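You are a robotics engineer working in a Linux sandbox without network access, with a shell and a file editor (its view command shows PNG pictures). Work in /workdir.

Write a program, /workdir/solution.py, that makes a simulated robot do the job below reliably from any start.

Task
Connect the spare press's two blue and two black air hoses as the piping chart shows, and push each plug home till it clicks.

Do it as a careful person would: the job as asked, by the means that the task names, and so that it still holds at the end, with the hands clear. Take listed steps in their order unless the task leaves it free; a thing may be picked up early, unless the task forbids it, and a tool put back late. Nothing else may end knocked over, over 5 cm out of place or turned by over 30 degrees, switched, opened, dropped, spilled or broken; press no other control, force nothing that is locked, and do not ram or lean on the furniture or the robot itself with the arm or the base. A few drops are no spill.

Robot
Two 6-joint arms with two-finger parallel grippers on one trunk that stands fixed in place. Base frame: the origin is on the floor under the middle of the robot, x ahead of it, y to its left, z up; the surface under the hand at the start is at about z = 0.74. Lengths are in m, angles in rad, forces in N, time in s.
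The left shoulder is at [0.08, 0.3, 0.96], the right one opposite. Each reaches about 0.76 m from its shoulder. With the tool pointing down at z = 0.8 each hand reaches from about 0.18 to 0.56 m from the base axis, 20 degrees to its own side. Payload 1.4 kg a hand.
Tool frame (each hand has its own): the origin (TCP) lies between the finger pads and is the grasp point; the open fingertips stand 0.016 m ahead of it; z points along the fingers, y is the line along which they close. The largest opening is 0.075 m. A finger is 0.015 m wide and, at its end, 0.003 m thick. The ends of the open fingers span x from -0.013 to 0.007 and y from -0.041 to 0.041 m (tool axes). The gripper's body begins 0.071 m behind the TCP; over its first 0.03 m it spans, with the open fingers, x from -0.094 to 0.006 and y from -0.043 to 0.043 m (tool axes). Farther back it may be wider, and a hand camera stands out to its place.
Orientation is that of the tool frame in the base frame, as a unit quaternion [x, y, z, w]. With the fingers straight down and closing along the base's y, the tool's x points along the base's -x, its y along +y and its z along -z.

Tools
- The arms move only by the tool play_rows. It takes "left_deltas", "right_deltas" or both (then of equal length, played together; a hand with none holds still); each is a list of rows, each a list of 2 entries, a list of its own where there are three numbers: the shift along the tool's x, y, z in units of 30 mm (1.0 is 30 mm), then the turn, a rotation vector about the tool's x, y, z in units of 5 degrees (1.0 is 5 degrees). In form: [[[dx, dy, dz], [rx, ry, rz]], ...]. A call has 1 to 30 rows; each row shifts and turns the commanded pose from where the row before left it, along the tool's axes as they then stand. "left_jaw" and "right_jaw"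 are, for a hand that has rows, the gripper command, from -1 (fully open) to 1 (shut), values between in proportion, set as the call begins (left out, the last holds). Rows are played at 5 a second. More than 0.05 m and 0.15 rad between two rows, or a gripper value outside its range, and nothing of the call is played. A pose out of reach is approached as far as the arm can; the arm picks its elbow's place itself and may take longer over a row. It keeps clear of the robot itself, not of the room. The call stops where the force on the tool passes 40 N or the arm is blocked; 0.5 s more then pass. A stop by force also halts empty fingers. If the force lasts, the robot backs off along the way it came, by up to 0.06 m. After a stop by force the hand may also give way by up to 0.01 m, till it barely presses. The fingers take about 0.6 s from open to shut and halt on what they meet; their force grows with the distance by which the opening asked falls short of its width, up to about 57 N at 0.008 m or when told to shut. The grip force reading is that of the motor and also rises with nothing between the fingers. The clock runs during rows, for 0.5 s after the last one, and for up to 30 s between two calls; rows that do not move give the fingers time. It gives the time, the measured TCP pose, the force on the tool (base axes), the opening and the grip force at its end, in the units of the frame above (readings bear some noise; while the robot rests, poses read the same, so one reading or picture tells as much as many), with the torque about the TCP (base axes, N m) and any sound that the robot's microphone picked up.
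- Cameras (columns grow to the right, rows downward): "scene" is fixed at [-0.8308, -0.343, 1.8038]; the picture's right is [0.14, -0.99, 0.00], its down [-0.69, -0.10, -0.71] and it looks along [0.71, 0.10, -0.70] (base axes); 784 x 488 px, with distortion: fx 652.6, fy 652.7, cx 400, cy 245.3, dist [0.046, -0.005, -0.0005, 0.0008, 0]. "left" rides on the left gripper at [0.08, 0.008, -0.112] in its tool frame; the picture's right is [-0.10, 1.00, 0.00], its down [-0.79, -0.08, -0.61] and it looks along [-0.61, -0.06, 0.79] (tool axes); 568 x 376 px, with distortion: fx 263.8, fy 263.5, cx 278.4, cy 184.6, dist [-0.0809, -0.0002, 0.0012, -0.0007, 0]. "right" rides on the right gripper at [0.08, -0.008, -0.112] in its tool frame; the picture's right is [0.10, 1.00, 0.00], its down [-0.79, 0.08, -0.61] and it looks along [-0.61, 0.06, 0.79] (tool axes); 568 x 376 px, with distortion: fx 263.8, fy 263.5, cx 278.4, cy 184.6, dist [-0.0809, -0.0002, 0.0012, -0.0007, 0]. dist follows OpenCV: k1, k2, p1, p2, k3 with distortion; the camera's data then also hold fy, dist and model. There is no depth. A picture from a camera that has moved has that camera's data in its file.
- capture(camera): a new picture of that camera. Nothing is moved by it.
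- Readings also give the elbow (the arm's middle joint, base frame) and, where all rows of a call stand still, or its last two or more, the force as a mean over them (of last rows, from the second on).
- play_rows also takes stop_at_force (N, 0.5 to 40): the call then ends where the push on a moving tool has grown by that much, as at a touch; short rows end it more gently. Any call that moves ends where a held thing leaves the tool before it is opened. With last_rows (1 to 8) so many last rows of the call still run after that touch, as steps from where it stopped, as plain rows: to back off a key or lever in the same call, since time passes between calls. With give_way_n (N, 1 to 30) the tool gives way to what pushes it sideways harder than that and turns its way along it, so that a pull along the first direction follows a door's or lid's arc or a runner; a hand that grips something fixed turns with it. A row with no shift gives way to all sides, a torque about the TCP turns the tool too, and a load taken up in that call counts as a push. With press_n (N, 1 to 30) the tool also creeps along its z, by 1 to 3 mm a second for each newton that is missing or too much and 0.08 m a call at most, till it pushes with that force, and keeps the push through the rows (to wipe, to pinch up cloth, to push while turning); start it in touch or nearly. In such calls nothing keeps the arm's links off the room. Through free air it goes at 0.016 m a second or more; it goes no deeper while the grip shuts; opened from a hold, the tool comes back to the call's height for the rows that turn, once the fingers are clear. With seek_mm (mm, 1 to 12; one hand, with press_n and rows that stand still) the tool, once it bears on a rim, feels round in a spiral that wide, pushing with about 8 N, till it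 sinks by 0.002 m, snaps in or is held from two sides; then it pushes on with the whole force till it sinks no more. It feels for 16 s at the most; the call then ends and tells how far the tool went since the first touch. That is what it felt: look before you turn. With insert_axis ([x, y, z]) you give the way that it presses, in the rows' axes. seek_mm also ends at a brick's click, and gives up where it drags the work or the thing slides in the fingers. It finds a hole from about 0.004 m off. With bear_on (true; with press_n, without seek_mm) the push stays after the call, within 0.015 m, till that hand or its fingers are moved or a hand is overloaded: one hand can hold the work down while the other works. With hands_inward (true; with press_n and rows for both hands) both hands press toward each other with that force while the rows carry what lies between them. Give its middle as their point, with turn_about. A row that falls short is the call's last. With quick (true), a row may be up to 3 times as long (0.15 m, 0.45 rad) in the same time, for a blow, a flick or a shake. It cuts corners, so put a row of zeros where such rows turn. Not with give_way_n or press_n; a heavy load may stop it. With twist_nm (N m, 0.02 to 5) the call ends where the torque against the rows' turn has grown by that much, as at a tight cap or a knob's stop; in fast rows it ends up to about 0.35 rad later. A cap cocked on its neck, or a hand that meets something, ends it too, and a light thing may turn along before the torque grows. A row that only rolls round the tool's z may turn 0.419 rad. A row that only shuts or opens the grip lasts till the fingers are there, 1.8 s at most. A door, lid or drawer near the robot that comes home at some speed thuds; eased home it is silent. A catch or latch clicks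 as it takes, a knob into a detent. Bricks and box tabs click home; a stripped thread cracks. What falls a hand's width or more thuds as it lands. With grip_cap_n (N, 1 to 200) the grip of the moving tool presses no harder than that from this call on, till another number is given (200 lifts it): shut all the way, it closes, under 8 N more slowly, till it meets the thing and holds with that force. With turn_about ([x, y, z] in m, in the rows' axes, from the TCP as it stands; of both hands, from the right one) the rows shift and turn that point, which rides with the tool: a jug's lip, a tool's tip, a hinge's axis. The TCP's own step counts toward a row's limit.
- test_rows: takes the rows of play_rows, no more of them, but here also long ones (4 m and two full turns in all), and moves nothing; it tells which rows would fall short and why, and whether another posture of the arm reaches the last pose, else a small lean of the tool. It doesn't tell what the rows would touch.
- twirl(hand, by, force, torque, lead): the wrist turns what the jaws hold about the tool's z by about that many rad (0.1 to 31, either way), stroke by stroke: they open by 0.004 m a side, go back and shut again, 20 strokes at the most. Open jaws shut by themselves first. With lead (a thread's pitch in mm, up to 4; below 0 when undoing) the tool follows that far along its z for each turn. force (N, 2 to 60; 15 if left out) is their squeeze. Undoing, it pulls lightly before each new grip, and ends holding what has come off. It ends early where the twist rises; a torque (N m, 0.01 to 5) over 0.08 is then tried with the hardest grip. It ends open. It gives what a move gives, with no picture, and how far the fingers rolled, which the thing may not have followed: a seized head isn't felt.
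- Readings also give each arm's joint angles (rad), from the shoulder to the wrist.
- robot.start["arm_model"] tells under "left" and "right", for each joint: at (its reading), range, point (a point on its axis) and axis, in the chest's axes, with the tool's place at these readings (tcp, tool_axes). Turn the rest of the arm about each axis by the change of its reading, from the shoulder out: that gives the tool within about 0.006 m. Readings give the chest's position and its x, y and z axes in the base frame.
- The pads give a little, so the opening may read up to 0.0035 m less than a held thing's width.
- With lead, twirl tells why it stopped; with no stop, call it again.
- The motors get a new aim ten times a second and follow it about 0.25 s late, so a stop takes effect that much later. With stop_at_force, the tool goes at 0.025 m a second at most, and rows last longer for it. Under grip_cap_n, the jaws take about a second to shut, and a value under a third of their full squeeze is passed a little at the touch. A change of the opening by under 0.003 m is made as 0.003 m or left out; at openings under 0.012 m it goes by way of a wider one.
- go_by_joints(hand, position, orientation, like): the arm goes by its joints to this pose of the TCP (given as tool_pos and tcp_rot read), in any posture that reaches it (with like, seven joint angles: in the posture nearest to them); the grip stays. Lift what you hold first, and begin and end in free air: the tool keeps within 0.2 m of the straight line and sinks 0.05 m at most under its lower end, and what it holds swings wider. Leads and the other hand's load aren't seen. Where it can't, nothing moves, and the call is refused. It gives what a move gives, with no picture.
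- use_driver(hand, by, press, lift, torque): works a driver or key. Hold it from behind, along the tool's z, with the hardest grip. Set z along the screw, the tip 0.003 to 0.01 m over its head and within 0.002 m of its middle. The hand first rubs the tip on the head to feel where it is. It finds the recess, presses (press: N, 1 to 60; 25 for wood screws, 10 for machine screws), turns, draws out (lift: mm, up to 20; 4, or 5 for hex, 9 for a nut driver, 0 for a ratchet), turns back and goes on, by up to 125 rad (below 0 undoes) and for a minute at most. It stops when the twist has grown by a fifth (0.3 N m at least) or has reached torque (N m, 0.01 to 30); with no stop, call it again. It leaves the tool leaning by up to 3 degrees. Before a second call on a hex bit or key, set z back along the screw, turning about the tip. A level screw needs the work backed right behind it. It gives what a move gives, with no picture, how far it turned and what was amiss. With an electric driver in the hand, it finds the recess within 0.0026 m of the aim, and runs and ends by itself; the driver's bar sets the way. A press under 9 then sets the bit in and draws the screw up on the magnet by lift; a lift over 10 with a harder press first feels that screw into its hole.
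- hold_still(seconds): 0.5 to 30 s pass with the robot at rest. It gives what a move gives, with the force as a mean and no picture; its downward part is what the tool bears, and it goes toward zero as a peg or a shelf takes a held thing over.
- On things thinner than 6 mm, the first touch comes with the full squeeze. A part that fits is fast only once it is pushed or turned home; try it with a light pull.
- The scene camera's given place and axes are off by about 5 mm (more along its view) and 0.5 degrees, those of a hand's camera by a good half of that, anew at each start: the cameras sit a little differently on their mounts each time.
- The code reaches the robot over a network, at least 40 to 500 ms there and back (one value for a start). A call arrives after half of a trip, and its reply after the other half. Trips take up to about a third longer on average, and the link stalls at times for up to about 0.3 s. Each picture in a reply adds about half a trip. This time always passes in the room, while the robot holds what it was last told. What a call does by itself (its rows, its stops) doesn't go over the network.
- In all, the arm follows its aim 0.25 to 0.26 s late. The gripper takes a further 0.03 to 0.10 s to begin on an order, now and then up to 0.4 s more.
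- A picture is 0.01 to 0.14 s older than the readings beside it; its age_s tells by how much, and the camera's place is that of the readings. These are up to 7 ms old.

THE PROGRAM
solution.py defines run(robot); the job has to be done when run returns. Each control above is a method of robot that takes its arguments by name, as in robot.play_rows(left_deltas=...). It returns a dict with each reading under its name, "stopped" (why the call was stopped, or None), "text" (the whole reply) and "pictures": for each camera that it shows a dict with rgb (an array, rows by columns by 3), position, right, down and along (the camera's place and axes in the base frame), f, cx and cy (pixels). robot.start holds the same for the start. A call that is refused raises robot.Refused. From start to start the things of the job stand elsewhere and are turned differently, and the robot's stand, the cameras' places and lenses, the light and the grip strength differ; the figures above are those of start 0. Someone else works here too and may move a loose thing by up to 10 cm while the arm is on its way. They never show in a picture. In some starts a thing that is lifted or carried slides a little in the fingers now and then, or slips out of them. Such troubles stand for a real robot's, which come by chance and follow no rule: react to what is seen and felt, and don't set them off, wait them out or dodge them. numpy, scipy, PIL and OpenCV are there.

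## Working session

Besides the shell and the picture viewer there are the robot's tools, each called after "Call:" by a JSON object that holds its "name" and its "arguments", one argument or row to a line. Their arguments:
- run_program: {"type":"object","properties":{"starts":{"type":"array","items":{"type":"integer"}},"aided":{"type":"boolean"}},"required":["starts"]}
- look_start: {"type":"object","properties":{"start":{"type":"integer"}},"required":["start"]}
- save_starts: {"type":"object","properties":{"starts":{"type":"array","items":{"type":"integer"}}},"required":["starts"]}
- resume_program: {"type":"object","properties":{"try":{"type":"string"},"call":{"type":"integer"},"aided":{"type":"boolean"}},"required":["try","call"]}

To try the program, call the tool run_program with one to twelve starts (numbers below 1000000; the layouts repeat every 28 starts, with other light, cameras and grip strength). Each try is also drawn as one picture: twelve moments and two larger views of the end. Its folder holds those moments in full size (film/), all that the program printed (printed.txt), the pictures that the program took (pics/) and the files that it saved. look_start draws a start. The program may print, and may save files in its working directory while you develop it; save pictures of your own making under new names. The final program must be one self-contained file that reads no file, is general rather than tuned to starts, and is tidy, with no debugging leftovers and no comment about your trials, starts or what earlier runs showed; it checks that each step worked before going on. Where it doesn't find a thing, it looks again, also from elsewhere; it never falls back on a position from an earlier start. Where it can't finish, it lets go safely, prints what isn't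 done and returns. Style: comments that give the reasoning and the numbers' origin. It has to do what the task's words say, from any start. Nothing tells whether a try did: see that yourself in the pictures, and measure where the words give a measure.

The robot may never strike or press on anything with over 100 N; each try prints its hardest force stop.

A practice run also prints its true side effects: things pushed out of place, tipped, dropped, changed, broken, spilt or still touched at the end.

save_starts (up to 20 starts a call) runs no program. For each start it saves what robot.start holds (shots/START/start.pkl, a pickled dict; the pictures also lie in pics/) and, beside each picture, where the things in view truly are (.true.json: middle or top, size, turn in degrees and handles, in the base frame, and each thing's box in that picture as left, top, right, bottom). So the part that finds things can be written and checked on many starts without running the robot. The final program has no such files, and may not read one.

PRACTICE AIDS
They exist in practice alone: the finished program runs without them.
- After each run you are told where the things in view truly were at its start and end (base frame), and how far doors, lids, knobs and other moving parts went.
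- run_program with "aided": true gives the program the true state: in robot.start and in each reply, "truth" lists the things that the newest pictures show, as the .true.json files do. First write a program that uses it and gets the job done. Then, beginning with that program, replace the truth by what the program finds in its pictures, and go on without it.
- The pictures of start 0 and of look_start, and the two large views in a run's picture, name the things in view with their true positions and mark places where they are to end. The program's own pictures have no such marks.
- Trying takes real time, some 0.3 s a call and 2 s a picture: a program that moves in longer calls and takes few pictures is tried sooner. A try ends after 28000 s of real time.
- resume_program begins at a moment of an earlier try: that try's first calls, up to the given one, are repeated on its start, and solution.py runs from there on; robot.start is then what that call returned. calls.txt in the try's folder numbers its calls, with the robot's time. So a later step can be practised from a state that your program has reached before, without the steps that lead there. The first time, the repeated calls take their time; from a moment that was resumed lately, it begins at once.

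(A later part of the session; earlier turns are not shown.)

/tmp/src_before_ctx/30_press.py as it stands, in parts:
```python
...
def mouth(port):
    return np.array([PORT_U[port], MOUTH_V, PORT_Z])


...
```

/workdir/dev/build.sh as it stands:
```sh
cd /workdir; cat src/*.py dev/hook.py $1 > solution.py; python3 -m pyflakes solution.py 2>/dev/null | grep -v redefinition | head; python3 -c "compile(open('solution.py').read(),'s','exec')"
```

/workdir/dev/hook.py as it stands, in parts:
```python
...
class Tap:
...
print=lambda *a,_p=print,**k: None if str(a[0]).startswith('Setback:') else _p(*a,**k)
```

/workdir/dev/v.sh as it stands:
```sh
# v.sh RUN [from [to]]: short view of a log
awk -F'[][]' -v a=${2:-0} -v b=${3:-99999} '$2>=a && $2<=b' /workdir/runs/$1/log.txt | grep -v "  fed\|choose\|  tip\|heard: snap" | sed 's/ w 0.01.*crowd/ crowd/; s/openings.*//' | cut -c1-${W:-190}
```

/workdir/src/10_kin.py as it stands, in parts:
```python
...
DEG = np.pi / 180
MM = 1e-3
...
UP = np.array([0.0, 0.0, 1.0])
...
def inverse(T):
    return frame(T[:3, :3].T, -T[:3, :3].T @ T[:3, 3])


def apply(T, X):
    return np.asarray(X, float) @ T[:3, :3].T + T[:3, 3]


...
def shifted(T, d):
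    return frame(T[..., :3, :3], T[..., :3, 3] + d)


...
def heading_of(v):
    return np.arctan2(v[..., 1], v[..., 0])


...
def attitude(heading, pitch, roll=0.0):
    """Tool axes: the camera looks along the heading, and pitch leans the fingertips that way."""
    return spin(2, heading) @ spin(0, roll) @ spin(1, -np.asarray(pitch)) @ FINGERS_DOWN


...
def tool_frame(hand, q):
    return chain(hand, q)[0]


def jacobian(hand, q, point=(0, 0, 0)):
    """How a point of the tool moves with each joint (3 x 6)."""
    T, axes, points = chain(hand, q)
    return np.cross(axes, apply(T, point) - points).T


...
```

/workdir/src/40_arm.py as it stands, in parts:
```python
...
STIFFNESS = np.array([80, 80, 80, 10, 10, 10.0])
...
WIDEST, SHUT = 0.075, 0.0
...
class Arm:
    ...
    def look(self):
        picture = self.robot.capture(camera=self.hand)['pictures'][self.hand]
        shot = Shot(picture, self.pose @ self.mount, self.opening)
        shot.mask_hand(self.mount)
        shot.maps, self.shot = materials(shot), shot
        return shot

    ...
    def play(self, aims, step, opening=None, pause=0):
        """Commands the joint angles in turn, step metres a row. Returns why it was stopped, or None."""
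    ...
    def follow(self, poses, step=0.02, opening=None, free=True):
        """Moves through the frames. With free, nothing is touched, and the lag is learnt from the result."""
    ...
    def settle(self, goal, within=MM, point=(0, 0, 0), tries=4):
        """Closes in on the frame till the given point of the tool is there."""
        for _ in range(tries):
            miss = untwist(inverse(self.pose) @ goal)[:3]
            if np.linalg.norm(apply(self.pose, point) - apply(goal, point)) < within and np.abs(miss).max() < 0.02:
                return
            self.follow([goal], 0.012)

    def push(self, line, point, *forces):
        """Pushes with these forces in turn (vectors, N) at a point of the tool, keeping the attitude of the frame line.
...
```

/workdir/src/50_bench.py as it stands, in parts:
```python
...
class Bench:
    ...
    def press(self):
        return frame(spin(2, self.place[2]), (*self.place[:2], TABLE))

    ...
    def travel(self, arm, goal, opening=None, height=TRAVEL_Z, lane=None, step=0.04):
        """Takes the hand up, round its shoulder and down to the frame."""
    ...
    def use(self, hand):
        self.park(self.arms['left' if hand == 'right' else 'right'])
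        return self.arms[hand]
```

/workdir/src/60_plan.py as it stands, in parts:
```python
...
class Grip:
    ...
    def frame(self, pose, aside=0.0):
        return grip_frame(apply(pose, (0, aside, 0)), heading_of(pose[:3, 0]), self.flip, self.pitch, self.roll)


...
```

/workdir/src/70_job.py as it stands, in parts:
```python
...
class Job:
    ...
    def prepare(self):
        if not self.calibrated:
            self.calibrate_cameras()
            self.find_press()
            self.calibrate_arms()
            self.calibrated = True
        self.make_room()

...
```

```bash
cd /workdir && for s in 24 4 20; do echo == $s; W=210 sh dev/v.sh 039_start$s 0 1000| grep -av "scan\|shoved\|room w\|\] lay" | sed "s/\['.*//; s/pushes 4:[^ ]* 8:[^ ]*//; s/ crowd.*//" | head -62; done
```

```text
== 24
[44] take black (-306,19,-7) left flip 0 pitch 12 roll 0
[64]  held [-9.3 -0.2 12.5] tilt 0.2 true (1, 0.782)
[93] take black (44,-155,32) right flip 0 pitch 12 roll 0
[111]  held [-9.  -0.1  9.5] tilt 1.3 true (1, 0.78)
[123]   touch True [ 0.5 -0.5 -5.8]
[137] take black (283,-1,43) right flip 0 pitch 12 roll 0
[154]   touch True [ 1.8 -0.1 -5.4]
[185]  held [-6.6 -0.1  9.3] tilt 1.8 true (1, 0.782)
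[185] seat RIGHT B
[248]    13:7.4/2 17:6.9/-0 18:7.7/-1 20:15.8/-0 17:19.6/-3 18:17.6/-5B 20:17.5/-5B 17:4.9/1B 18:4.8/1B 20:4.9/0B 17:4.6/-6B 18:4.9/-6B 20:4.8/-6B
[251] SETBACK the plug does not go into port RIGHT B 
[261]   touch True [ 2.5 -0.7 -3. ]
[288] take black (331,-46,33) right flip 0 pitch 12 roll 0
[307]  held [-11.    0.1  13. ] tilt 0.2 true (0, 0.778)
[307] seat RIGHT B
[341]    13:10.2/2 17:7.3/0 18:8.0/0 20:12.7/-0
[355] take black (276,-120,-45) right flip 0 pitch 12 roll 0
[375]  held [-9.6 -0.  12.6] tilt 4.9 true (5, 0.787)
[375] seat 4
[416]    13:10.3/1 17:11.8/0 18:12.1/-0 20:12.1/-0 21:17.3/-1
[434] take black (-354,73,-19) left flip 0 pitch 12 roll 0
[451]  held [-7.7 -0.  12.3] tilt 3.4 true (4, 0.778)
[451] seat LEFT B
[487]    13:9.8/-0 17:11.4/-1 18:12.1/-1 20:12.6/-1 21:16.5/-1
[501] take black (-278,-150,51) left flip 0 pitch 12 roll 0
[521]  held [-5.7  0.3 11.7] tilt -1.6 true (0, 0.788)
[521] seat 3
[608]    13:9.8/-1 17:10.9/-2 18:11.4/-3 20:11.7/-3 21:11.8/-3 23:12.4/-3 24:12.4/-3 17:11.5/-5 18:11.9/-5 20:11.9/-5 21:12.0/-5 23:12.2/-5 24:12.5/-5 17:11.4/-1 18:11.8/-1 20:11.9/-1 21
[611] SETBACK the plug does not go into port 3 
[620]   touch True [ 5.1 -0.3  3.6]
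[643] take black (-276,-119,39) left flip 0 pitch 12 roll 0
[661]  held [-7.6  0.3 12.2] tilt -1.6 true (0, 0.787)
[661] seat 3
[692]    13:6.8/3
[731]    13:7.5/0 17:10.5/-1 18:11.5/-1 20:11.9/-1 21:15.9/-1
[747] take blue (127,-253,157) left flip 1 pitch 12 roll -10
[761]   touch True [ 2.  -3.3 12. ]
[771]   touch True [ 0.5 -1.4 11.8]
[781]   touch True [ 0.8  0.6 12.3]
[783] SETBACK the fingers hold no plug, or more than one 
[806] take blue (136,-254,163) left flip 1 pitch 18 roll -10
[818]   touch True [ 0.8 -1.9  4.7]
[840]   touch True [ 2.1 -3.6  7.9]
[856]  held [ 1.9 -0.7 12.3] tilt 7.7 true (2, 0.774)
[888] take blue (-279,-115,-80) left flip 0 pitch 12 roll 0
[905]  held [-5.8  0.2  7.5] tilt -4.1 true (-3, 0.784)
[905] seat LEFT A
[912] SETBACK the plug sits badly in the fingers 
[944] take blue (-285,-121,-63) left flip 0 pitch 6 roll 0
[960]  held [-6.3  0.1  6.6] tilt -4.0 true (-3, 0.786)
[960] seat LEFT A
[967] SETBACK the plug sits badly in the fingers 
[999] take blue (-354,-21,-48) left flip 0 pitch 12 roll 0
== 4
[44] take black (-383,-58,1) left flip 0 pitch 12 roll 0
[64]  held [-8.3 -0.3 12.6] tilt 1.3 true (0, 0.778)
[93] take black (83,-157,48) right flip 0 pitch 12 roll 0
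[112]  held [-8.2 -0.1 12.5] tilt 0.8 true (1, 0.784)
[124]   touch True [ 3.1 -0.8 -4.9]
[138] take black (259,-80,91) right flip 0 pitch 12 roll 0
[172]  held [-6.3 -0.3  9. ] tilt -5.5 true (-5, 0.785)
[172] seat RIGHT B
[239]    13:5.4/1 17:3.8/-1 18:4.0/-1 20:4.2/-1 21:4.4/-1 17:8.1/-2 18:8.4/-2 20:8.4/-2 21:8.5/-2 17:8.7/2 18:8.9/2 20:8.9/2 21:9.1/2 17:4.3/-3B 18:4.7/-3B 20:4.5/-3B 21:9.2/-3B
[255] take black (338,-74,-37) right flip 0 pitch 12 roll 0
[272]  held [-9.4  0.1 12.5] tilt -0.9 true (-2, 0.788)
[272] seat 4
[301]    13:9.8/1
[305] SETBACK the plug sits badly in the fingers 
[339] take black (238,-157,-50) right flip 0 pitch 12 roll 0
[359]  held [-8.8 -0.1 12.5] tilt -0.7 true (0, 0.782)
[359] seat 4
[394]    13:9.6/-0 17:7.2/0 18:7.6/0 20:11.6/-0
[409] take black (-246,-60,18) left flip 0 pitch 12 roll 0
[428]  held [-10.5  -0.3  12.6] tilt 3.5 true (4, 0.781)
[428] seat LEFT B
[463]    13:9.4/1 17:6.9/-0 18:7.3/-1 20:7.3/-1 21:11.5/-0
[477] take black (-244,-119,35) left flip 0 pitch 12 roll 0
[496]  held [-9.1 -0.2 12.5] tilt -2.2 true (-1, 0.783)
[496] seat 3
[538]    13:9.6/1 17:10.6/-1 18:11.6/-2 20:15.2/-2
[554] take blue (375,-248,-164) right flip 1 pitch -10 roll 0
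[592] SETBACK the plug does not show in the fingers 
[629] take blue (289,-100,163) right flip 1 pitch 12 roll 0
[656]  held [ 5.1 -0.   9.1] tilt 5.6 true (0, 0.788)
[683] take blue (201,-157,140) left flip 1 pitch 18 roll 0
[704]  held [ 4.8 -0.2  9.2] tilt 5.4 true (0, 0.775)
[735] take blue (-248,-139,-52) left flip 0 pitch 12 roll 0
[752]  held [-6.1  0.  11.2] tilt -5.4 true (-5, 0.785)
[752] seat LEFT A
[827]    13:8.2/1 17:9.1/-0 18:9.6/-1 20:9.9/-1 21:10.0/-1 17:2.1/-2B 18:2.3/-2B 20:2.3/-3B 21:2.6/-3B 17:4.8/-3B 18:9.3/-0 20:9.2/-1 21:9.5/-0 17:14.8/7 18:15.0/6 20:15.0/6 21:15.0/6
[830] SETBACK the plug does not go into port LEFT A 
[860] take blue (-247,-151,-52) left flip 0 pitch 6 roll 0
[877]  held [-7.2  0.3  7.6] tilt -5.7 true (-5, 0.785)
[877] seat LEFT A
[884] SETBACK the plug sits badly in the fingers 
[914] take blue (-249,-154,-48) left flip 0 pitch 12 roll 0
[931]  held [-4.8  0.7  8.1] tilt -5.2 true (-5, 0.786)
[931] seat LEFT A
[938] SETBACK the plug sits badly in the fingers 
[968] take blue (-248,-155,-33) left flip 0 pitch 18 roll 0
[985]  held [-2.3  0.2  7.9] tilt -3.6 true (-4, 0.788)
[985] seat LEFT A
[992] SETBACK the plug sits badly in the fingers 
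== 20
[41]   pushes 4:1.2/-0 9:2.6/0 13:4.0/0 13:4.2/0 14:4.4/0 15:4.5/0 16:4.7/0 17:5.0/0 17:5.4/0 18:5.6/0 19:5.8/0 20:6.2/0 21:6.5/0 22:6.7/0 23:7.1/1 23:7.3/1 24:7.7/1 25:7.8/1 26:8.2/1
[69]   pushes 4:1.1/0 9:2.6/0 13:3.6/0 13:3.7/0 14:3.8/0 15:4.1/0 16:4.4/1 17:4.8/1 17:5.0/1 18:5.2/1 19:5.4/1 20:5.6/1 21:5.8/1 22:6.1/1 23:6.4/1 23:6.7/1 24:7.0/1 25:54.9/8
[101]   pushes 4:1.0/0 9:2.9/0 13:25.9/3 13:26.2/2 14:26.4/2 15:26.9/2 16:27.1/2 16:27.4/2 17:31.5/3 17:40.8/3 17:41.2/3 17:41.4/3 18:41.6/3 18:41.7/3 19:41.9/3 19:42.0/3 20:42.1/3 20:42.3/3 21:42.4/3 21:42.6/3
[122] take black (-450,-58,5) right flip 0 pitch 12 roll 0
[139]   touch True [ 1.2  0.  -5.7]
[154]  held [-7.2 -0.  12.3] tilt 3.3 true (5, 0.778)
[163]   touch True [-0.5  1.1  5.3]
[181] take black (344,-33,-31) right flip 0 pitch 12 roll 0
[198]   touch True [-0.3 -2.   3.4]
[202]  held [-4.8 -0.  11.4] tilt 4.6 true (5, 0.779)
[202] seat RIGHT B
[209] SETBACK the plug sits badly in the fingers 
[239] take black (193,-153,47) right flip 0 pitch 12 roll 0
[256]  held [-8.6 -0.1 12.5] tilt 1.4 true (3, 0.787)
[256] seat RIGHT B
[284]    13:9.0/0
[288] SETBACK the plug sits badly in the fingers 
[318] take black (321,-81,-1) right flip 0 pitch 12 roll 0
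[338]  held [-8.2  0.2 12.5] tilt -0.5 true (0, 0.782)
[338] seat RIGHT B
[398]    13:8.7/1 17:6.9/1B 18:12.4/2 17:6.9/-1 18:6.9/-1 20:7.1/-1 17:11.8/1 18:11.9/1 20:12.0/1 17:6.6/-4B 18:6.8/-4B 20:7.5/-4B
[401] SETBACK the plug does not go into port RIGHT B 
[410]   touch True [ 3.7 -4.5  3.7]
[431] take black (321,-70,-11) right flip 0 pitch 12 roll 0
[451]  held [-9.8  0.2 12.8] tilt 0.6 true (1, 0.773)
[451] seat RIGHT B
[486]    13:11.8/1 17:12.6/0 18:17.2/-0
[499] take black (300,-137,-50) right flip 0 pitch 12 roll 0
[519]  held [-8.9 -0.  12.4] tilt -0.4 true (-1, 0.785)
[519] seat 4
[548]    13:10.6/1 17:6.9/0B 18:11.4/1 20:15.7/0
[563] take black (-340,-38,7) right flip 0 pitch 12 roll 0
[579]   touch True [ 0.6 -0.1 -6.5]
[594]  held [-9.3 -0.2 12.8] tilt 4.5 true (6, 0.783)
[594] seat LEFT B
[663]    13:6.4/0B 17:6.9/-1B 18:7.2/-1B 20:7.8/-1B 21:7.7/-1B 17:6.6/-2B 18:6.9/-2B 20:7.1/-2B 21:7.8/-2B 17:11.3/1 18:11.6/1 20:11.7/1 21:12.0/1 17:6.8/-1B 18:6.8/-1B 20:6.8/-1B 21:7.9/-
[666] SETBACK the plug does not go into port LEFT B 
[698] take black (-308,-46,11) right flip 0 pitch 12 roll 0
[716]   touch True [ 1.5 -1.6 -3.2]
[720]  held [-10.4   0.2  13.1] tilt 1.9 true (3, 0.782)
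[720] seat LEFT B
[793]    13:6.9/0B 17:7.2/-1B 18:7.6/-1B 20:7.6/-1B 21:11.8/0 17:7.8/-2B 18:12.0/-1 20:12.1/-1 21:12.1/-1 17:7.3/1B 18:7.5/1B 20:7.7/1B 21:7.7/1B 17:6.7/-0B 18:7.0/-0B 20:7.0/-0B 21:7.0/-
[796] SETBACK the plug does not go into port LEFT B 
[827] take blue (183,-439,170) right flip 0 pitch 24 roll -10
[841]   touch True [ 0.4 -0.2 10.2]
[851]   touch True [-1.4 -1.4 10.3]
[858]   touch True [-0.7 -0.7 10.2]
[865]   touch True [-1.4 -0.7 10.4]
[869]  held [ 5.   0.6 11.2] tilt 2.0 true (1, 0.785)
[898] take blue (-460,-105,124) right flip 0 pitch 12 roll 0
[920]  held [-10.3   0.2  12.6] tilt -1.7 true (-1, 0.777)
[942] take blue (-443,29,50) right flip 0 pitch 24 roll 0
[961]  held [-3.9  0.1 13. ] tilt 0.6 true (1, 0.774)
[985] take blue (-368,38,-5) right flip 0 pitch 12 roll 0
```

```bash
cd /workdir && grep -l stops.pkl dev/*.py; grep -ah "blocked" runs/0[0-2]*/printed.txt runs/0[0-3]*/log.txt 2>/dev/null | cut -c1-260 | sort | uniq -c | sort -rn | head -5; cat dev/x5.py | head -40; awk -F'[][]' '$2>=185 && $2<=216' runs/039_start24/log.txt | cut -c1-200;  awk -F'[][]' '$2>=905 && $2<=912' runs/039_start24/log.txt | cut -c1-200; grep -a -A8 "^\[172\]  held" runs/039_start4/log.txt | cut -c1-200
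```

```text
dev/t8.py
      3 STOP stopped in row 1 (left hand): the arm was blocked; the commanded pose is now the measured one
      2 STOP stopped in row 2 (left hand): the arm was blocked; the commanded pose is now the measured one
      1 [609]   push 26.0 stopped in row 18 (right hand): the arm was blocked; the commanded pose is now the measured one
      1 [609]    > ['stopped in row 18 (right hand): the arm was blocked; the commanded pose is now the measured one']
      1 [608]   push 25.1 stopped in row 18 (right hand): the arm was blocked; the commanded pose is now the measured one
def mkarm(robot,hand):
    r=robot.capture(camera=hand);st=dict(robot.start);st.update(r);st['pictures']={hand:r['pictures'][hand]}
    class R:
        start=st;Refused=robot.Refused
        def __getattr__(s,k): return getattr(robot,k)
    return Arm(R(),hand)
def rows_for(frames):
    out=[]
    for A,B in zip(frames,frames[1:]):
        r=untwist(inverse(A)@B);out.append([(r[3:]/.03).tolist(),(r[:3]/(5*DEG)).tolist()])
    return out

def tru(robot,a,port):
    r=robot.capture(camera=a.hand);NOW['truth']=r['truth'];P=true_press();t=true_plug(a.pose[:3,3])
    return '%s dir %s press %s'%(((apply(inverse(P),t['centre']+.02*_dir(t))-mouth(port))*1e3).round(1),(_dir(t)@P[:3,:3]/DEG)[::2].round(),(P[:2,3]*1e3).round()),P
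def ramps(robot,hand,port,seq,pt=(-.028,0,.017)):
    a=mkarm(robot,hand);s,P=tru(robot,a,port);print(s);q0=a.q.copy();T0=tool_frame(hand,q0);a.take_hold()
    way=unit(-T0[:3,0]*[1,1,0]);J=jacobian(hand,q0,pt)
    for F,down,n in seq:
        aim=lambda k:tool_frame(hand,q0+J.T@(way*F-UP*down)*k/STIFFNESS)
        r=robot.play_rows(**{hand+'_deltas':rows_for([a.aim]+[aim(k) for k in np.linspace(0,1,n+1)[1:]])});a.read(r)
        a.aim=tool_frame(hand,a.q) if r['stopped'] else aim(1)
        d=apply(tool_frame(hand,a.q),pt)-apply(T0,pt)
        print(F,down,(r['stopped'] or '')[:17],'SNAP'*('snap' in r['text']),'dq',((a.q-q0)*1e3).round(),'fwd %.1f up %.1f'%(1e3*way@d,1e3*d[2]),tru(robot,a,port)[0])
        if 'snap' in r['text']: break
        a.take_hold()
def state(robot,a,port):
    r=robot.capture(camera=a.hand);NOW['truth']=r['truth'];P=true_press();t=true_plug(a.pose[:3,3])
    return '%s tilt %s yaw %d P %s F %s'%(((apply(inverse(P),t['centre'])-mouth(port))*1e3+[0,20,0]).round(1),t['tilt'],wrap(t['yaw']*DEG-heading_of(P[:3,0]))/DEG,(P[:2,3]*1e3).round(),(a.force@P[:3,:3]).round(1)),P
def trials(robot,hand,port,seq,pt=(-.025,0,.016)):
    a=mkarm(robot,hand);s,P=state(robot,a,port);print(s);way=P[:3,1];a.take_hold();q0=a.q.copy();T0=tool_frame(hand,q0);J=jacobian(hand,q0,pt)
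    for name,fs in seq:
        r=a.play([q0+J.T@(way*F-down*UP+side*P[:3,0])/STIFFNESS for F,down,side in fs],.03)
        d=(apply(tool_frame(hand,a.q),pt)-apply(T0,pt))@P[:3,:3]
        print(name,'B'*bool(r),'SNAP'*a.snaps,'d',(d*1e3).round(1),state(robot,a,port)[0])
        if a.snaps or d[1]>.015: break
def hold(F,down,side): return ('%s %s %s'%(F,down,side),[(F,down,side)]*4+[(10,0,0)])
def run(robot):
    trials(robot,'right','RIGHT B',[hold(F,d,s) for F in (18,19.5,21) for d,s in ((5,0),(5,3),(5,-3),(2,-3),(2,3),(2,0),(-1,0),(8,0))])
[185]  held [-6.6 -0.1  9.3] tilt 1.8 true (1, 0.782) w 0.0123 bias [-0.8 -0.   0.8] faces [ 15. -15.] crowd 0.00
[185] seat RIGHT B
[188]   tip [ -1.  -10.3  48.7] [-1. -1.]   true [ -2.2 -11.3  49.9] dir [-1. -0.] press [506.  30.]
[190]   tip [-0.7 -8.  29.3] [0. 1.]   true [-1.9 -8.2 31.6] dir [1. 2.] press [506.  30.]
[192]   tip [  0.3 -13.5  -0.4] [ 0. -0.]   true [ -0.3 -13.7   1.2] dir [0. 1.] press [506.  30.]
[196]   tip [ 0.2 -6.  -0.6] [ 0. -0.]   true [-0.9 -6.4  1.2] dir [0. 1.] press [506.  30.]
[199]   fed [ 0.2 -0.3  0.1]
[201]   tip [0.4 0.4 0.2] [-0. -0.]   true [0.5 0.6 3.3] dir [3. 4.] press [506.  30.]
[204]   tip [0.7 2.  0.2] [0. 2.]   true [1.2 2.5 4.6] dir [4. 5.] press [507.  30.]
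[205]   tip [0.6 2.  0.3] [0. 2.]   true [1.2 2.5 4.6] dir [4. 5.] press [507.  30.]
[207]   tip [0.7 2.2 0.2] [0. 2.]   true [1.2 2.5 4.6] dir [4. 5.] press [507.  30.]
[209]   tip [0.8 2.1 0.3] [0. 2.]   true [1.2 2.5 4.6] dir [4. 5.] press [507.  30.]
[211]   tip [0.7 2.2 0.3] [0. 2.]   true [1.2 2.5 4.6] dir [4. 5.] press [507.  30.]
[216]   tip [0.9 3.5 0.3] [2. 1.]   true [1.9 4.7 4.6] dir [4. 5.] press [512.  30.]
[905]  held [-5.8  0.2  7.5] tilt -4.1 true (-3, 0.784) w 0.0123 bias [-0.2  0.   0.3] faces [ 15. -15.] crowd 0.02
[905] seat LEFT A
[908]   tip [ -3.  -12.5  49.3] [ 1. -0.]   true [ 0.  -9.1 46.2] dir [12.  1.] press [520.  29.]
[910]   tip [ -1.2 -11.9  22.9] [-0. -0.]   true [ 2.1 -7.6 20.2] dir [11.  1.] press [520.  29.]
[912]   tip [ -0.7 -11.9   0.1] [-0. -0.]   true [ 2.7 -7.8 -2.8] dir [10.  1.] press [520.  29.]
[912] SETBACK the plug sits badly in the fingers ['work', 'step', 'bring', 'seat', 'line_up'] openings [0.0123, 0.0202]
[172]  held [-6.3 -0.3  9. ] tilt -5.5 true (-5, 0.785) w 0.0124 bias [ 0.7  0.1 -0.6] faces [  9. -15.] crowd 0.59
[172] seat RIGHT B
[175]   tip [  4.9 -11.2  48.7] [-1. -1.]   true [  4.3 -11.   48.2] dir [-2.  1.] press [506.  43.]
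[177]   tip [ -0.7 -11.1  22.1] [-0. -0.]   true [-1.5 -9.9 20.9] dir [-1.  0.] press [506.  43.]
[179]   tip [  0.1 -12.    0.7] [-0.  0.]   true [ -0.4 -10.7  -0.4] dir [-1. -1.] press [506.  43.]
[183]   tip [-2.2 -6.2  0.4] [ 0. -0.]   true [-3.2 -5.  -1.1] dir [-1.  0.] press [506.  43.]
[187]   tip [-0.1 -2.4  1.9] [0. 0.]   true [-0.8 -0.7  0.6] dir [-1. -1.] press [506.  43.]
[190]   tip [ 0.8 -3.5 -0.2] [-0. -0.]   true [ 0.1 -2.5 -1.1] dir [-2.  0.] press [506.  43.]
[193]   fed [ 2.1 -0.3 -0.9]
```

```bash
cd /workdir && cat > dev/x7.py <<'EOF'

def run(robot):
    robot=Tap(robot);j=Job(robot);j.prepare();b=j.bench;port='2';way=b.press[:3,1];arm=b.use('left')
    point=np.array([-3,4.5,6])*MM;R=attitude(heading_of(b.press[:3,0]),0.)
    point=np.array([-15,0,8])*MM;R=attitude(heading_of(b.press[:3,1]),12*DEG)
    line=frame(R,apply(b.press,mouth(port))-R@point);near=-.012*way
    b.travel(arm,shifted(line,near+.06*UP),SHUT);before=b.press;b.look(arm);line=b.press@inverse(before)@line
    arm.follow([shifted(line,near+z*UP) for z in (.03,.012)],.012);arm.settle(shifted(line,near),MM);arm.follow([shifted(line,.003*way)],.012,free=False)
    arm.push(line,point,3*way);q0=arm.q.copy();J=jacobian('left',q0,point)
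    aim=lambda F:q0+F*(way-.1*UP)@J/STIFFNESS
    pos=lambda:1e3*way@(apply(tool_frame('left',arm.q),point)-apply(tool_frame('left',q0),point))
    print('mm/N',np.linalg.norm((tool_frame('left',aim(10))-tool_frame('left',aim(0)))[:3,3])*100)
    for F0,F1,step,hold in [(0,20,.008,0),(0,20,.016,0),(0,20,.03,0),(0,20,.048,0),(0,20,.048,4),(0,8,.016,0),(0,8,.016,8),(8,20,.016,0),(8,20,.048,0),(8,20,.048,4),(13,20,.016,0),(13,20,.016,4),(13,20,.016,10),(13,20,.048,4),(13,20,.048,10),(17,20,.016,10),(20,20,.016,10),(20,13,.016,4),(20,0,.016,0)]:
        arm.play([aim(0)],.03)
        for F in np.arange(0,F0+.1,F0/max(F0//2,1) or 1)[1:]:
            if arm.play([aim(F)],.03): print('pre B',F)
        p0=pos();r=arm.play([aim(F1)],step,pause=hold)
        print(F0,F1,step,hold,(r or '')[:18],'%.1f -> %.1f'%(p0,pos()),'F %.1f'%(arm.force@way))
EOF
sh dev/build.sh dev/x7.py
```

```text
(no output)
```

Call:
{"name": "run_program", "arguments": {
  "starts": [2]
}}

```text
start 2: the program ran to its end; ended at 231 s after 151 calls; force stops 0; side effects: spare press is still touched; picture: runs/040_start2/film.png
truly, at the start (base frame, m): blue air hose middle [0.35, -0.299, 0.748]; blue hose plug middle [0.239, -0.319, 0.747], turned -90.0 degrees; blue hose plug middle [0.24, -0.276, 0.747], turned -92.0 degrees; blue air hose middle [0.419, -0.265, 0.746]; blue hose plug middle [0.34, -0.195, 0.747], turned -136.0 degrees; blue hose plug middle [0.314, -0.23, 0.747], turned -114.0 degrees; black air hose middle [0.276, 0.312, 0.744]; black hose plug middle [0.388, 0.296, 0.747], turned 69.0 degrees; black hose plug middle [0.375, 0.258, 0.747], turned 61.0 degrees; black air hose middle [0.393, 0.362, 0.744]; black hose plug middle [0.506, 0.377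, 0.747], turned 85.0 degrees; black hose plug middle [0.503, 0.337, 0.747], turned 77.0 degrees; spare press middle [0.517, -0.001, 0.787], turned -87.0 degrees; piping chart middle [0.72, -0.017, 0.873], turned -91.0 degrees
truly, at the end (base frame, m): blue air hose middle [0.35, -0.299, 0.748]; blue hose plug middle [0.239, -0.319, 0.747], turned -90.0 degrees; blue hose plug middle [0.24, -0.276, 0.747], turned -92.0 degrees; blue air hose middle [0.419, -0.265, 0.746]; blue hose plug middle [0.34, -0.195, 0.747], turned -136.0 degrees; blue hose plug middle [0.314, -0.23, 0.747], turned -114.0 degrees; black air hose middle [0.276, 0.312, 0.744]; black hose plug middle [0.388, 0.296, 0.747], turned 69.0 degrees; black hose plug middle [0.375, 0.258, 0.747], turned 61.0 degrees; black air hose middle [0.393, 0.362, 0.744]; black hose plug middle [0.506, 0.377, 0.747], turned 85.0 degrees; black hose plug middle [0.503, 0.337, 0.747], turned 77.0 degrees; spare press middle [0.518, -0.001, 0.787], turned -87.0 degrees; piping chart middle [0.72, -0.017, 0.873], turned -91.0 degrees
mm/N 7.135336010805035
0 20 0.008 0 stopped in row 19  -1.1 -> -0.4 F -2.2
0 20 0.016 0 stopped in row 10  -0.8 -> -0.3 F -0.6
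0 20 0.03 0 stopped in row 5 ( -0.7 -> 0.1 F -1.1
0 20 0.048 0 stopped in row 4 ( -0.7 -> -0.1 F -1.9
0 20 0.048 4 stopped in row 8 ( -0.4 -> 0.7 F -1.5
0 8 0.016 0  -0.3 -> 2.1 F -13.0
0 8 0.016 8  -0.3 -> 2.1 F -12.9
8 20 0.016 0 stopped in row 6 ( 3.0 -> 1.1 F -1.3
8 20 0.048 0 stopped in row 3 ( 3.2 -> 1.1 F -2.2
8 20 0.048 4 stopped in row 7 ( 3.2 -> 1.7 F -1.7
pre B 13.0
13 20 0.016 0 stopped in row 9 ( 0.5 -> 1.1 F -2.4
13 20 0.016 4 stopped in row 8 ( 4.9 -> 1.6 F -1.4
13 20 0.016 10 stopped in row 14  4.9 -> 1.3 F -1.3
13 20 0.048 4 stopped in row 6 ( 5.1 -> 1.4 F -0.9
13 20 0.048 10 stopped in row 12  5.0 -> 1.9 F -1.3
pre B 14.875
pre B 17.0
17 20 0.016 10 stopped in row 19  1.5 -> 1.9 F -1.4
pre B 14.0
pre B 16.0
pre B 18.0
pre B 20.0
20 20 0.016 10 stopped in row 19  2.2 -> 2.2 F -1.3
pre B 16.0
pre B 18.0
pre B 20.0
20 13 0.016 4  2.4 -> 6.1 F -12.4
pre B 16.0
pre B 18.0
pre B 20.0
20 0 0.016 0  2.9 -> 2.2 F 0.7
```

```bash
cd /workdir && t() { awk -F'[][]' -v a=$2 -v b=$3 '$2>=a && $2<=b' runs/039_start$1/log.txt | sed 's/press \[/[/; s/  */ /g' | cut -c1-420; }; t 24 535 608; t 20 610 663; t 4 766 827
```

```text
[536] tip [-0.5 -5.6 -1.1] [ 0. -0.] true [ 0.3 -6.5 0.6] dir [3. 2.] [519. 29.]
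[540] tip [-2.3 -4.5 -1. ] [ 0. -0.] true [-2.3 -4.7 0.6] dir [3. 2.] [519. 29.]
[547] fed [-0.9 1.3 -1.6]
[549] tip [-0.3 1.9 -1.5] [ 0. -0.] true [0.9 0.7 0.9] dir [5. 3.] [519. 29.]
[552] tip [-0.2 4.9 -1.3] [0. 0.] true [1. 3.8 1.3] dir [6. 4.] [519. 29.]
[553] tip [-0.2 5. -1.3] [0. 0.] true [1. 3.8 1.3] dir [6. 4.] [519. 29.]
[555] tip [-0.3 5. -1.4] [0. 0.] true [1.3 4.8 1.3] dir [6. 4.] [519. 29.]
[557] tip [-0.2 5. -1.3] [0. 0.] true [1. 3.8 1.3] dir [6. 4.] [519. 29.]
[559] tip [-0.2 4.8 -1.3] [0. 0.] true [1. 3.8 1.3] dir [6. 4.] [519. 29.]
[567] tip [-0.2 6.5 -1.3] [1. 0.] true [0.9 6. 1.3] dir [7. 4.] [519. 29.]
[569] tip [-0.2 6.5 -1.3] [ 1. -0.] true [0.9 6. 1.3] dir [7. 4.] [519. 29.]
[571] tip [-0.2 6.4 -1.3] [ 1. -0.] true [0.9 6. 1.3] dir [7. 4.] [519. 29.]
[573] tip [-0.2 5.6 -1.4] [ 1. -0.] true [1.3 4.8 1.3] dir [6. 4.] [519. 29.]
[581] tip [-0.1 6.2 -2.2] [1. 0.] true [2.1 3.6 1. ] dir [9. 6.] [520. 29.]
[583] tip [-0.1 6.1 -2.1] [ 1. -0.] true [2.1 3.6 1. ] dir [9. 6.] [520. 29.]
[585] tip [-0.1 6.1 -2.1] [ 1. -0.] true [2.1 3.6 1. ] dir [9. 6.] [520. 29.]
[587] tip [-0.1 6.1 -2.1] [ 1. -0.] true [2.1 3.6 1. ] dir [9. 6.] [520. 29.]
[595] tip [-0.2 6.2 -2.2] [ 1. -0.] true [2.1 3.6 1. ] dir [9. 6.] [520. 29.]
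[597] tip [-0.2 6.2 -2.2] [ 1. -0.] true [2.1 3.6 1. ] dir [9. 6.] [520. 29.]
[599] tip [-0.2 6. -1.9] [ 1. -0.] true [1.7 3.7 0.6] dir [8. 5.] [520. 29.]
[601] tip [-0.2 5.2 -1.8] [ 1. -1.] true [1.1 2.8 0.6] dir [7. 5.] [520. 29.]
[608] pushes 4:3.6/-1 8:6.3/-1 13:9.8/-1 17:10.9/-2 18:11.4/-3 20:11.7/-3 21:11.8/-3 23:12.4/-3 24:12.4/-3 17:11.5/-5 18:11.9/-5 20:11.9/-5 21:12.0/-5 23:12.2/-5 24:12.5/-5 17:11.4/-1 18:11.8/-1 20:11.9/-1 21:11.9/-1 23:12.0/-1 24:12.0/-1 17:11.9/-6 18:12.8/-6 20:13.1/-6 21:13.4/-6 23:13.6/-6 24:13.7/-6
[610] fed [ 0.7 2.9 -0.4]
[612] tip [-0.2 3.2 -0.3] [-0. -1.] true [0.7 0.2 1.6] dir [-1. -1.] [ 325. -481.]
[615] tip [-0.1 5.9 -0.3] [-0. -0.] true [0.2 3.3 1.9] dir [-1. -0.] [ 325. -481.]
[616] tip [-0.1 5.9 -0.3] [-0. -0.] true [0.2 3.3 1.9] dir [-1. -0.] [ 325. -481.]
[618] tip [-0.1 5.8 -0.3] [-0. -0.] true [0.2 3.3 1.9] dir [-1. -0.] [ 325. -481.]
[620] tip [-0.1 5.7 -0.2] [-0. -0.] true [0.2 3.3 1.9] dir [-1. -0.] [ 325. -481.]
[622] tip [-0.1 5.7 -0.2] [-0. -0.] true [0.2 3.3 1.6] dir [-1. -1.] [ 325. -481.]
[628] tip [-0.1 6.5 -0. ] [-0. -0.] true [-0.3 4.2 1.6] dir [-1. -1.] [ 325. -481.]
[630] tip [-0.1 5.6 -0. ] [-0. -1.] true [0.2 3.3 1.6] dir [-1. -1.] [ 325. -481.]
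[632] tip [-0.1 5.6 0. ] [-0. -1.] true [0.2 3.3 1.6] dir [-1. -1.] [ 325. -481.]
[634] tip [-0.1 5.4 0. ] [-0. -1.] true [0.2 3.3 1.6] dir [-1. -1.] [ 325. -481.]
[640] tip [-0.2 6.7 1.3] [ 0. -0.] true [-1. 4.1 1.2] dir [-3. -5.] [ 325. -481.]
[642] tip [-0.1 6.7 1.3] [ 0. -0.] true [-1. 4.1 1.2] dir [-3. -5.] [ 325. -481.]
[644] tip [-0.1 6.5 1.1] [-0. -0.] true [-0.6 4.1 1.5] dir [-2. -4.] [ 325. -481.]
[646] tip [-0.1 6.4 0.6] [ 0. -0.] true [-0.6 4.1 0.9] dir [-2. -3.] [ 325. -481.]
[652] tip [-0.1 7.2 -1.8] [ 0. -0.] true [1.7 4.6 1.3] dir [2. 4.] [ 325. -481.]
[654] tip [-0. 6.1 -0.9] [ 0. -1.] true [0.6 3.3 1.2] dir [-0. 1.] [ 325. -481.]
[656] tip [0. 5.3 0.7] [ 0. -1.] true [-0.1 3.2 1.9] dir [-2. -3.] [ 325. -481.]
[658] tip [-0.1 5.5 1.3] [ 0. -1.] true [-0.5 3.2 1.2] dir [-3. -5.] [ 325. -481.]
[663] pushes 4:4.9/0 8:7.4/1 13:6.4/0B 17:6.9/-1B 18:7.2/-1B 20:7.8/-1B 21:7.7/-1B 17:6.6/-2B 18:6.9/-2B 20:7.1/-2B 21:7.8/-2B 17:11.3/1 18:11.6/1 20:11.7/1 21:12.0/1 17:6.8/-1B 18:6.8/-1B 20:6.8/-1B 21:7.9/-1B
[767] tip [ 0.1 -6.3 -1.6] [-0. -0.] true [ 1.7 -7.2 -0.8] dir [4. 1.] [506. 43.]
[771] tip [ 0.1 -3.3 -0.9] [-0. -0.] true [ 1.3 -4.2 0.2] dir [4. 1.] [506. 43.]
[774] fed [-0.6 0.1 -2.3]
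[776] tip [-0.4 1.8 -0.2] [0. 0.] true [2. 0.6 0.6] dir [8. 2.] [506. 43.]
[779] tip [-0.2 5.1 -0.1] [-0. 1.] true [2.8 4.6 0.9] dir [9. 3.] [506. 43.]
[780] tip [-0.3 5.2 -0.2] [0. 0.] true [2.8 4.6 0.9] dir [9. 3.] [506. 43.]
[782] tip [-0.2 5.1 -0.1] [-0. 0.] true [2.8 4.6 0.9] dir [9. 3.] [506. 43.]
[784] tip [-0.2 5. -0. ] [-0. 0.] true [2.8 4.6 0.9] dir [9. 3.] [506. 43.]
[786] tip [-0.2 4.7 0. ] [-0. 0.] true [2.9 3.6 0.9] dir [9. 3.] [506. 43.]
[792] tip [-0.2 6.5 -0.8] [-0. -1.] true [3. 5.5 0.9] dir [10. 3.] [506. 43.]
[794] tip [-0.3 5.4 -0.7] [ 0. -1.] true [2.8 4.6 0.9] dir [9. 3.] [506. 43.]
[796] tip [-0.2 4.8 -0.7] [-0. -1.] true [2.6 3.7 0.6] dir [8. 2.] [506. 43.]
[798] tip [-0.1 3.6 -0.6] [-0. -2.] true [2.2 1.8 0.6] dir [6. 2.] [506. 43.]
[804] tip [-0.4 2.1 0.8] [-0. -1.] true [ 9.6 -3.8 5.7] dir [29. 14.] [507. 43.]
[806] tip [-0.4 2.3 0.7] [-0. -1.] true [ 9.6 -3.8 6.1] dir [29. 15.] [507. 43.]
[808] tip [-0.2 2.3 0.2] [-0. -1.] true [ 9.9 -4. 6.1] dir [30. 15.] [507. 43.]
[810] tip [-0.3 2.3 0.1] [-0. -0.] true [ 9.9 -4. 6.1] dir [30. 15.] [507. 43.]
[816] tip [-0.4 5.3 -4.5] [0. 0.] true [10.2 -0.7 1.1] dir [29. 15.] [507. 43.]
[818] tip [-0.1 6.2 11. ] [-0. 1.] true [ 9.5 0.7 15.7] dir [28. 14.] [507. 43.]
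[820] tip [-0. 7.4 11.5] [0. 1.] true [ 9.4 1.7 16.7] dir [28. 14.] [507. 43.]
[822] tip [ 0.1 10.5 12.4] [0. 2.] true [10.5 4.4 17.1] dir [29. 15.] [507. 43.]
[827] pushes 4:2.4/-1 8:4.8/-0 13:8.2/1 17:9.1/-0 18:9.6/-1 20:9.9/-1 21:10.0/-1 17:2.1/-2B 18:2.3/-2B 20:2.3/-3B 21:2.6/-3B 17:4.8/-3B 18:9.3/-0 20:9.2/-1 21:9.5/-0 17:14.8/7 18:15.0/6 20:15.0/6 21:15.0/6
```

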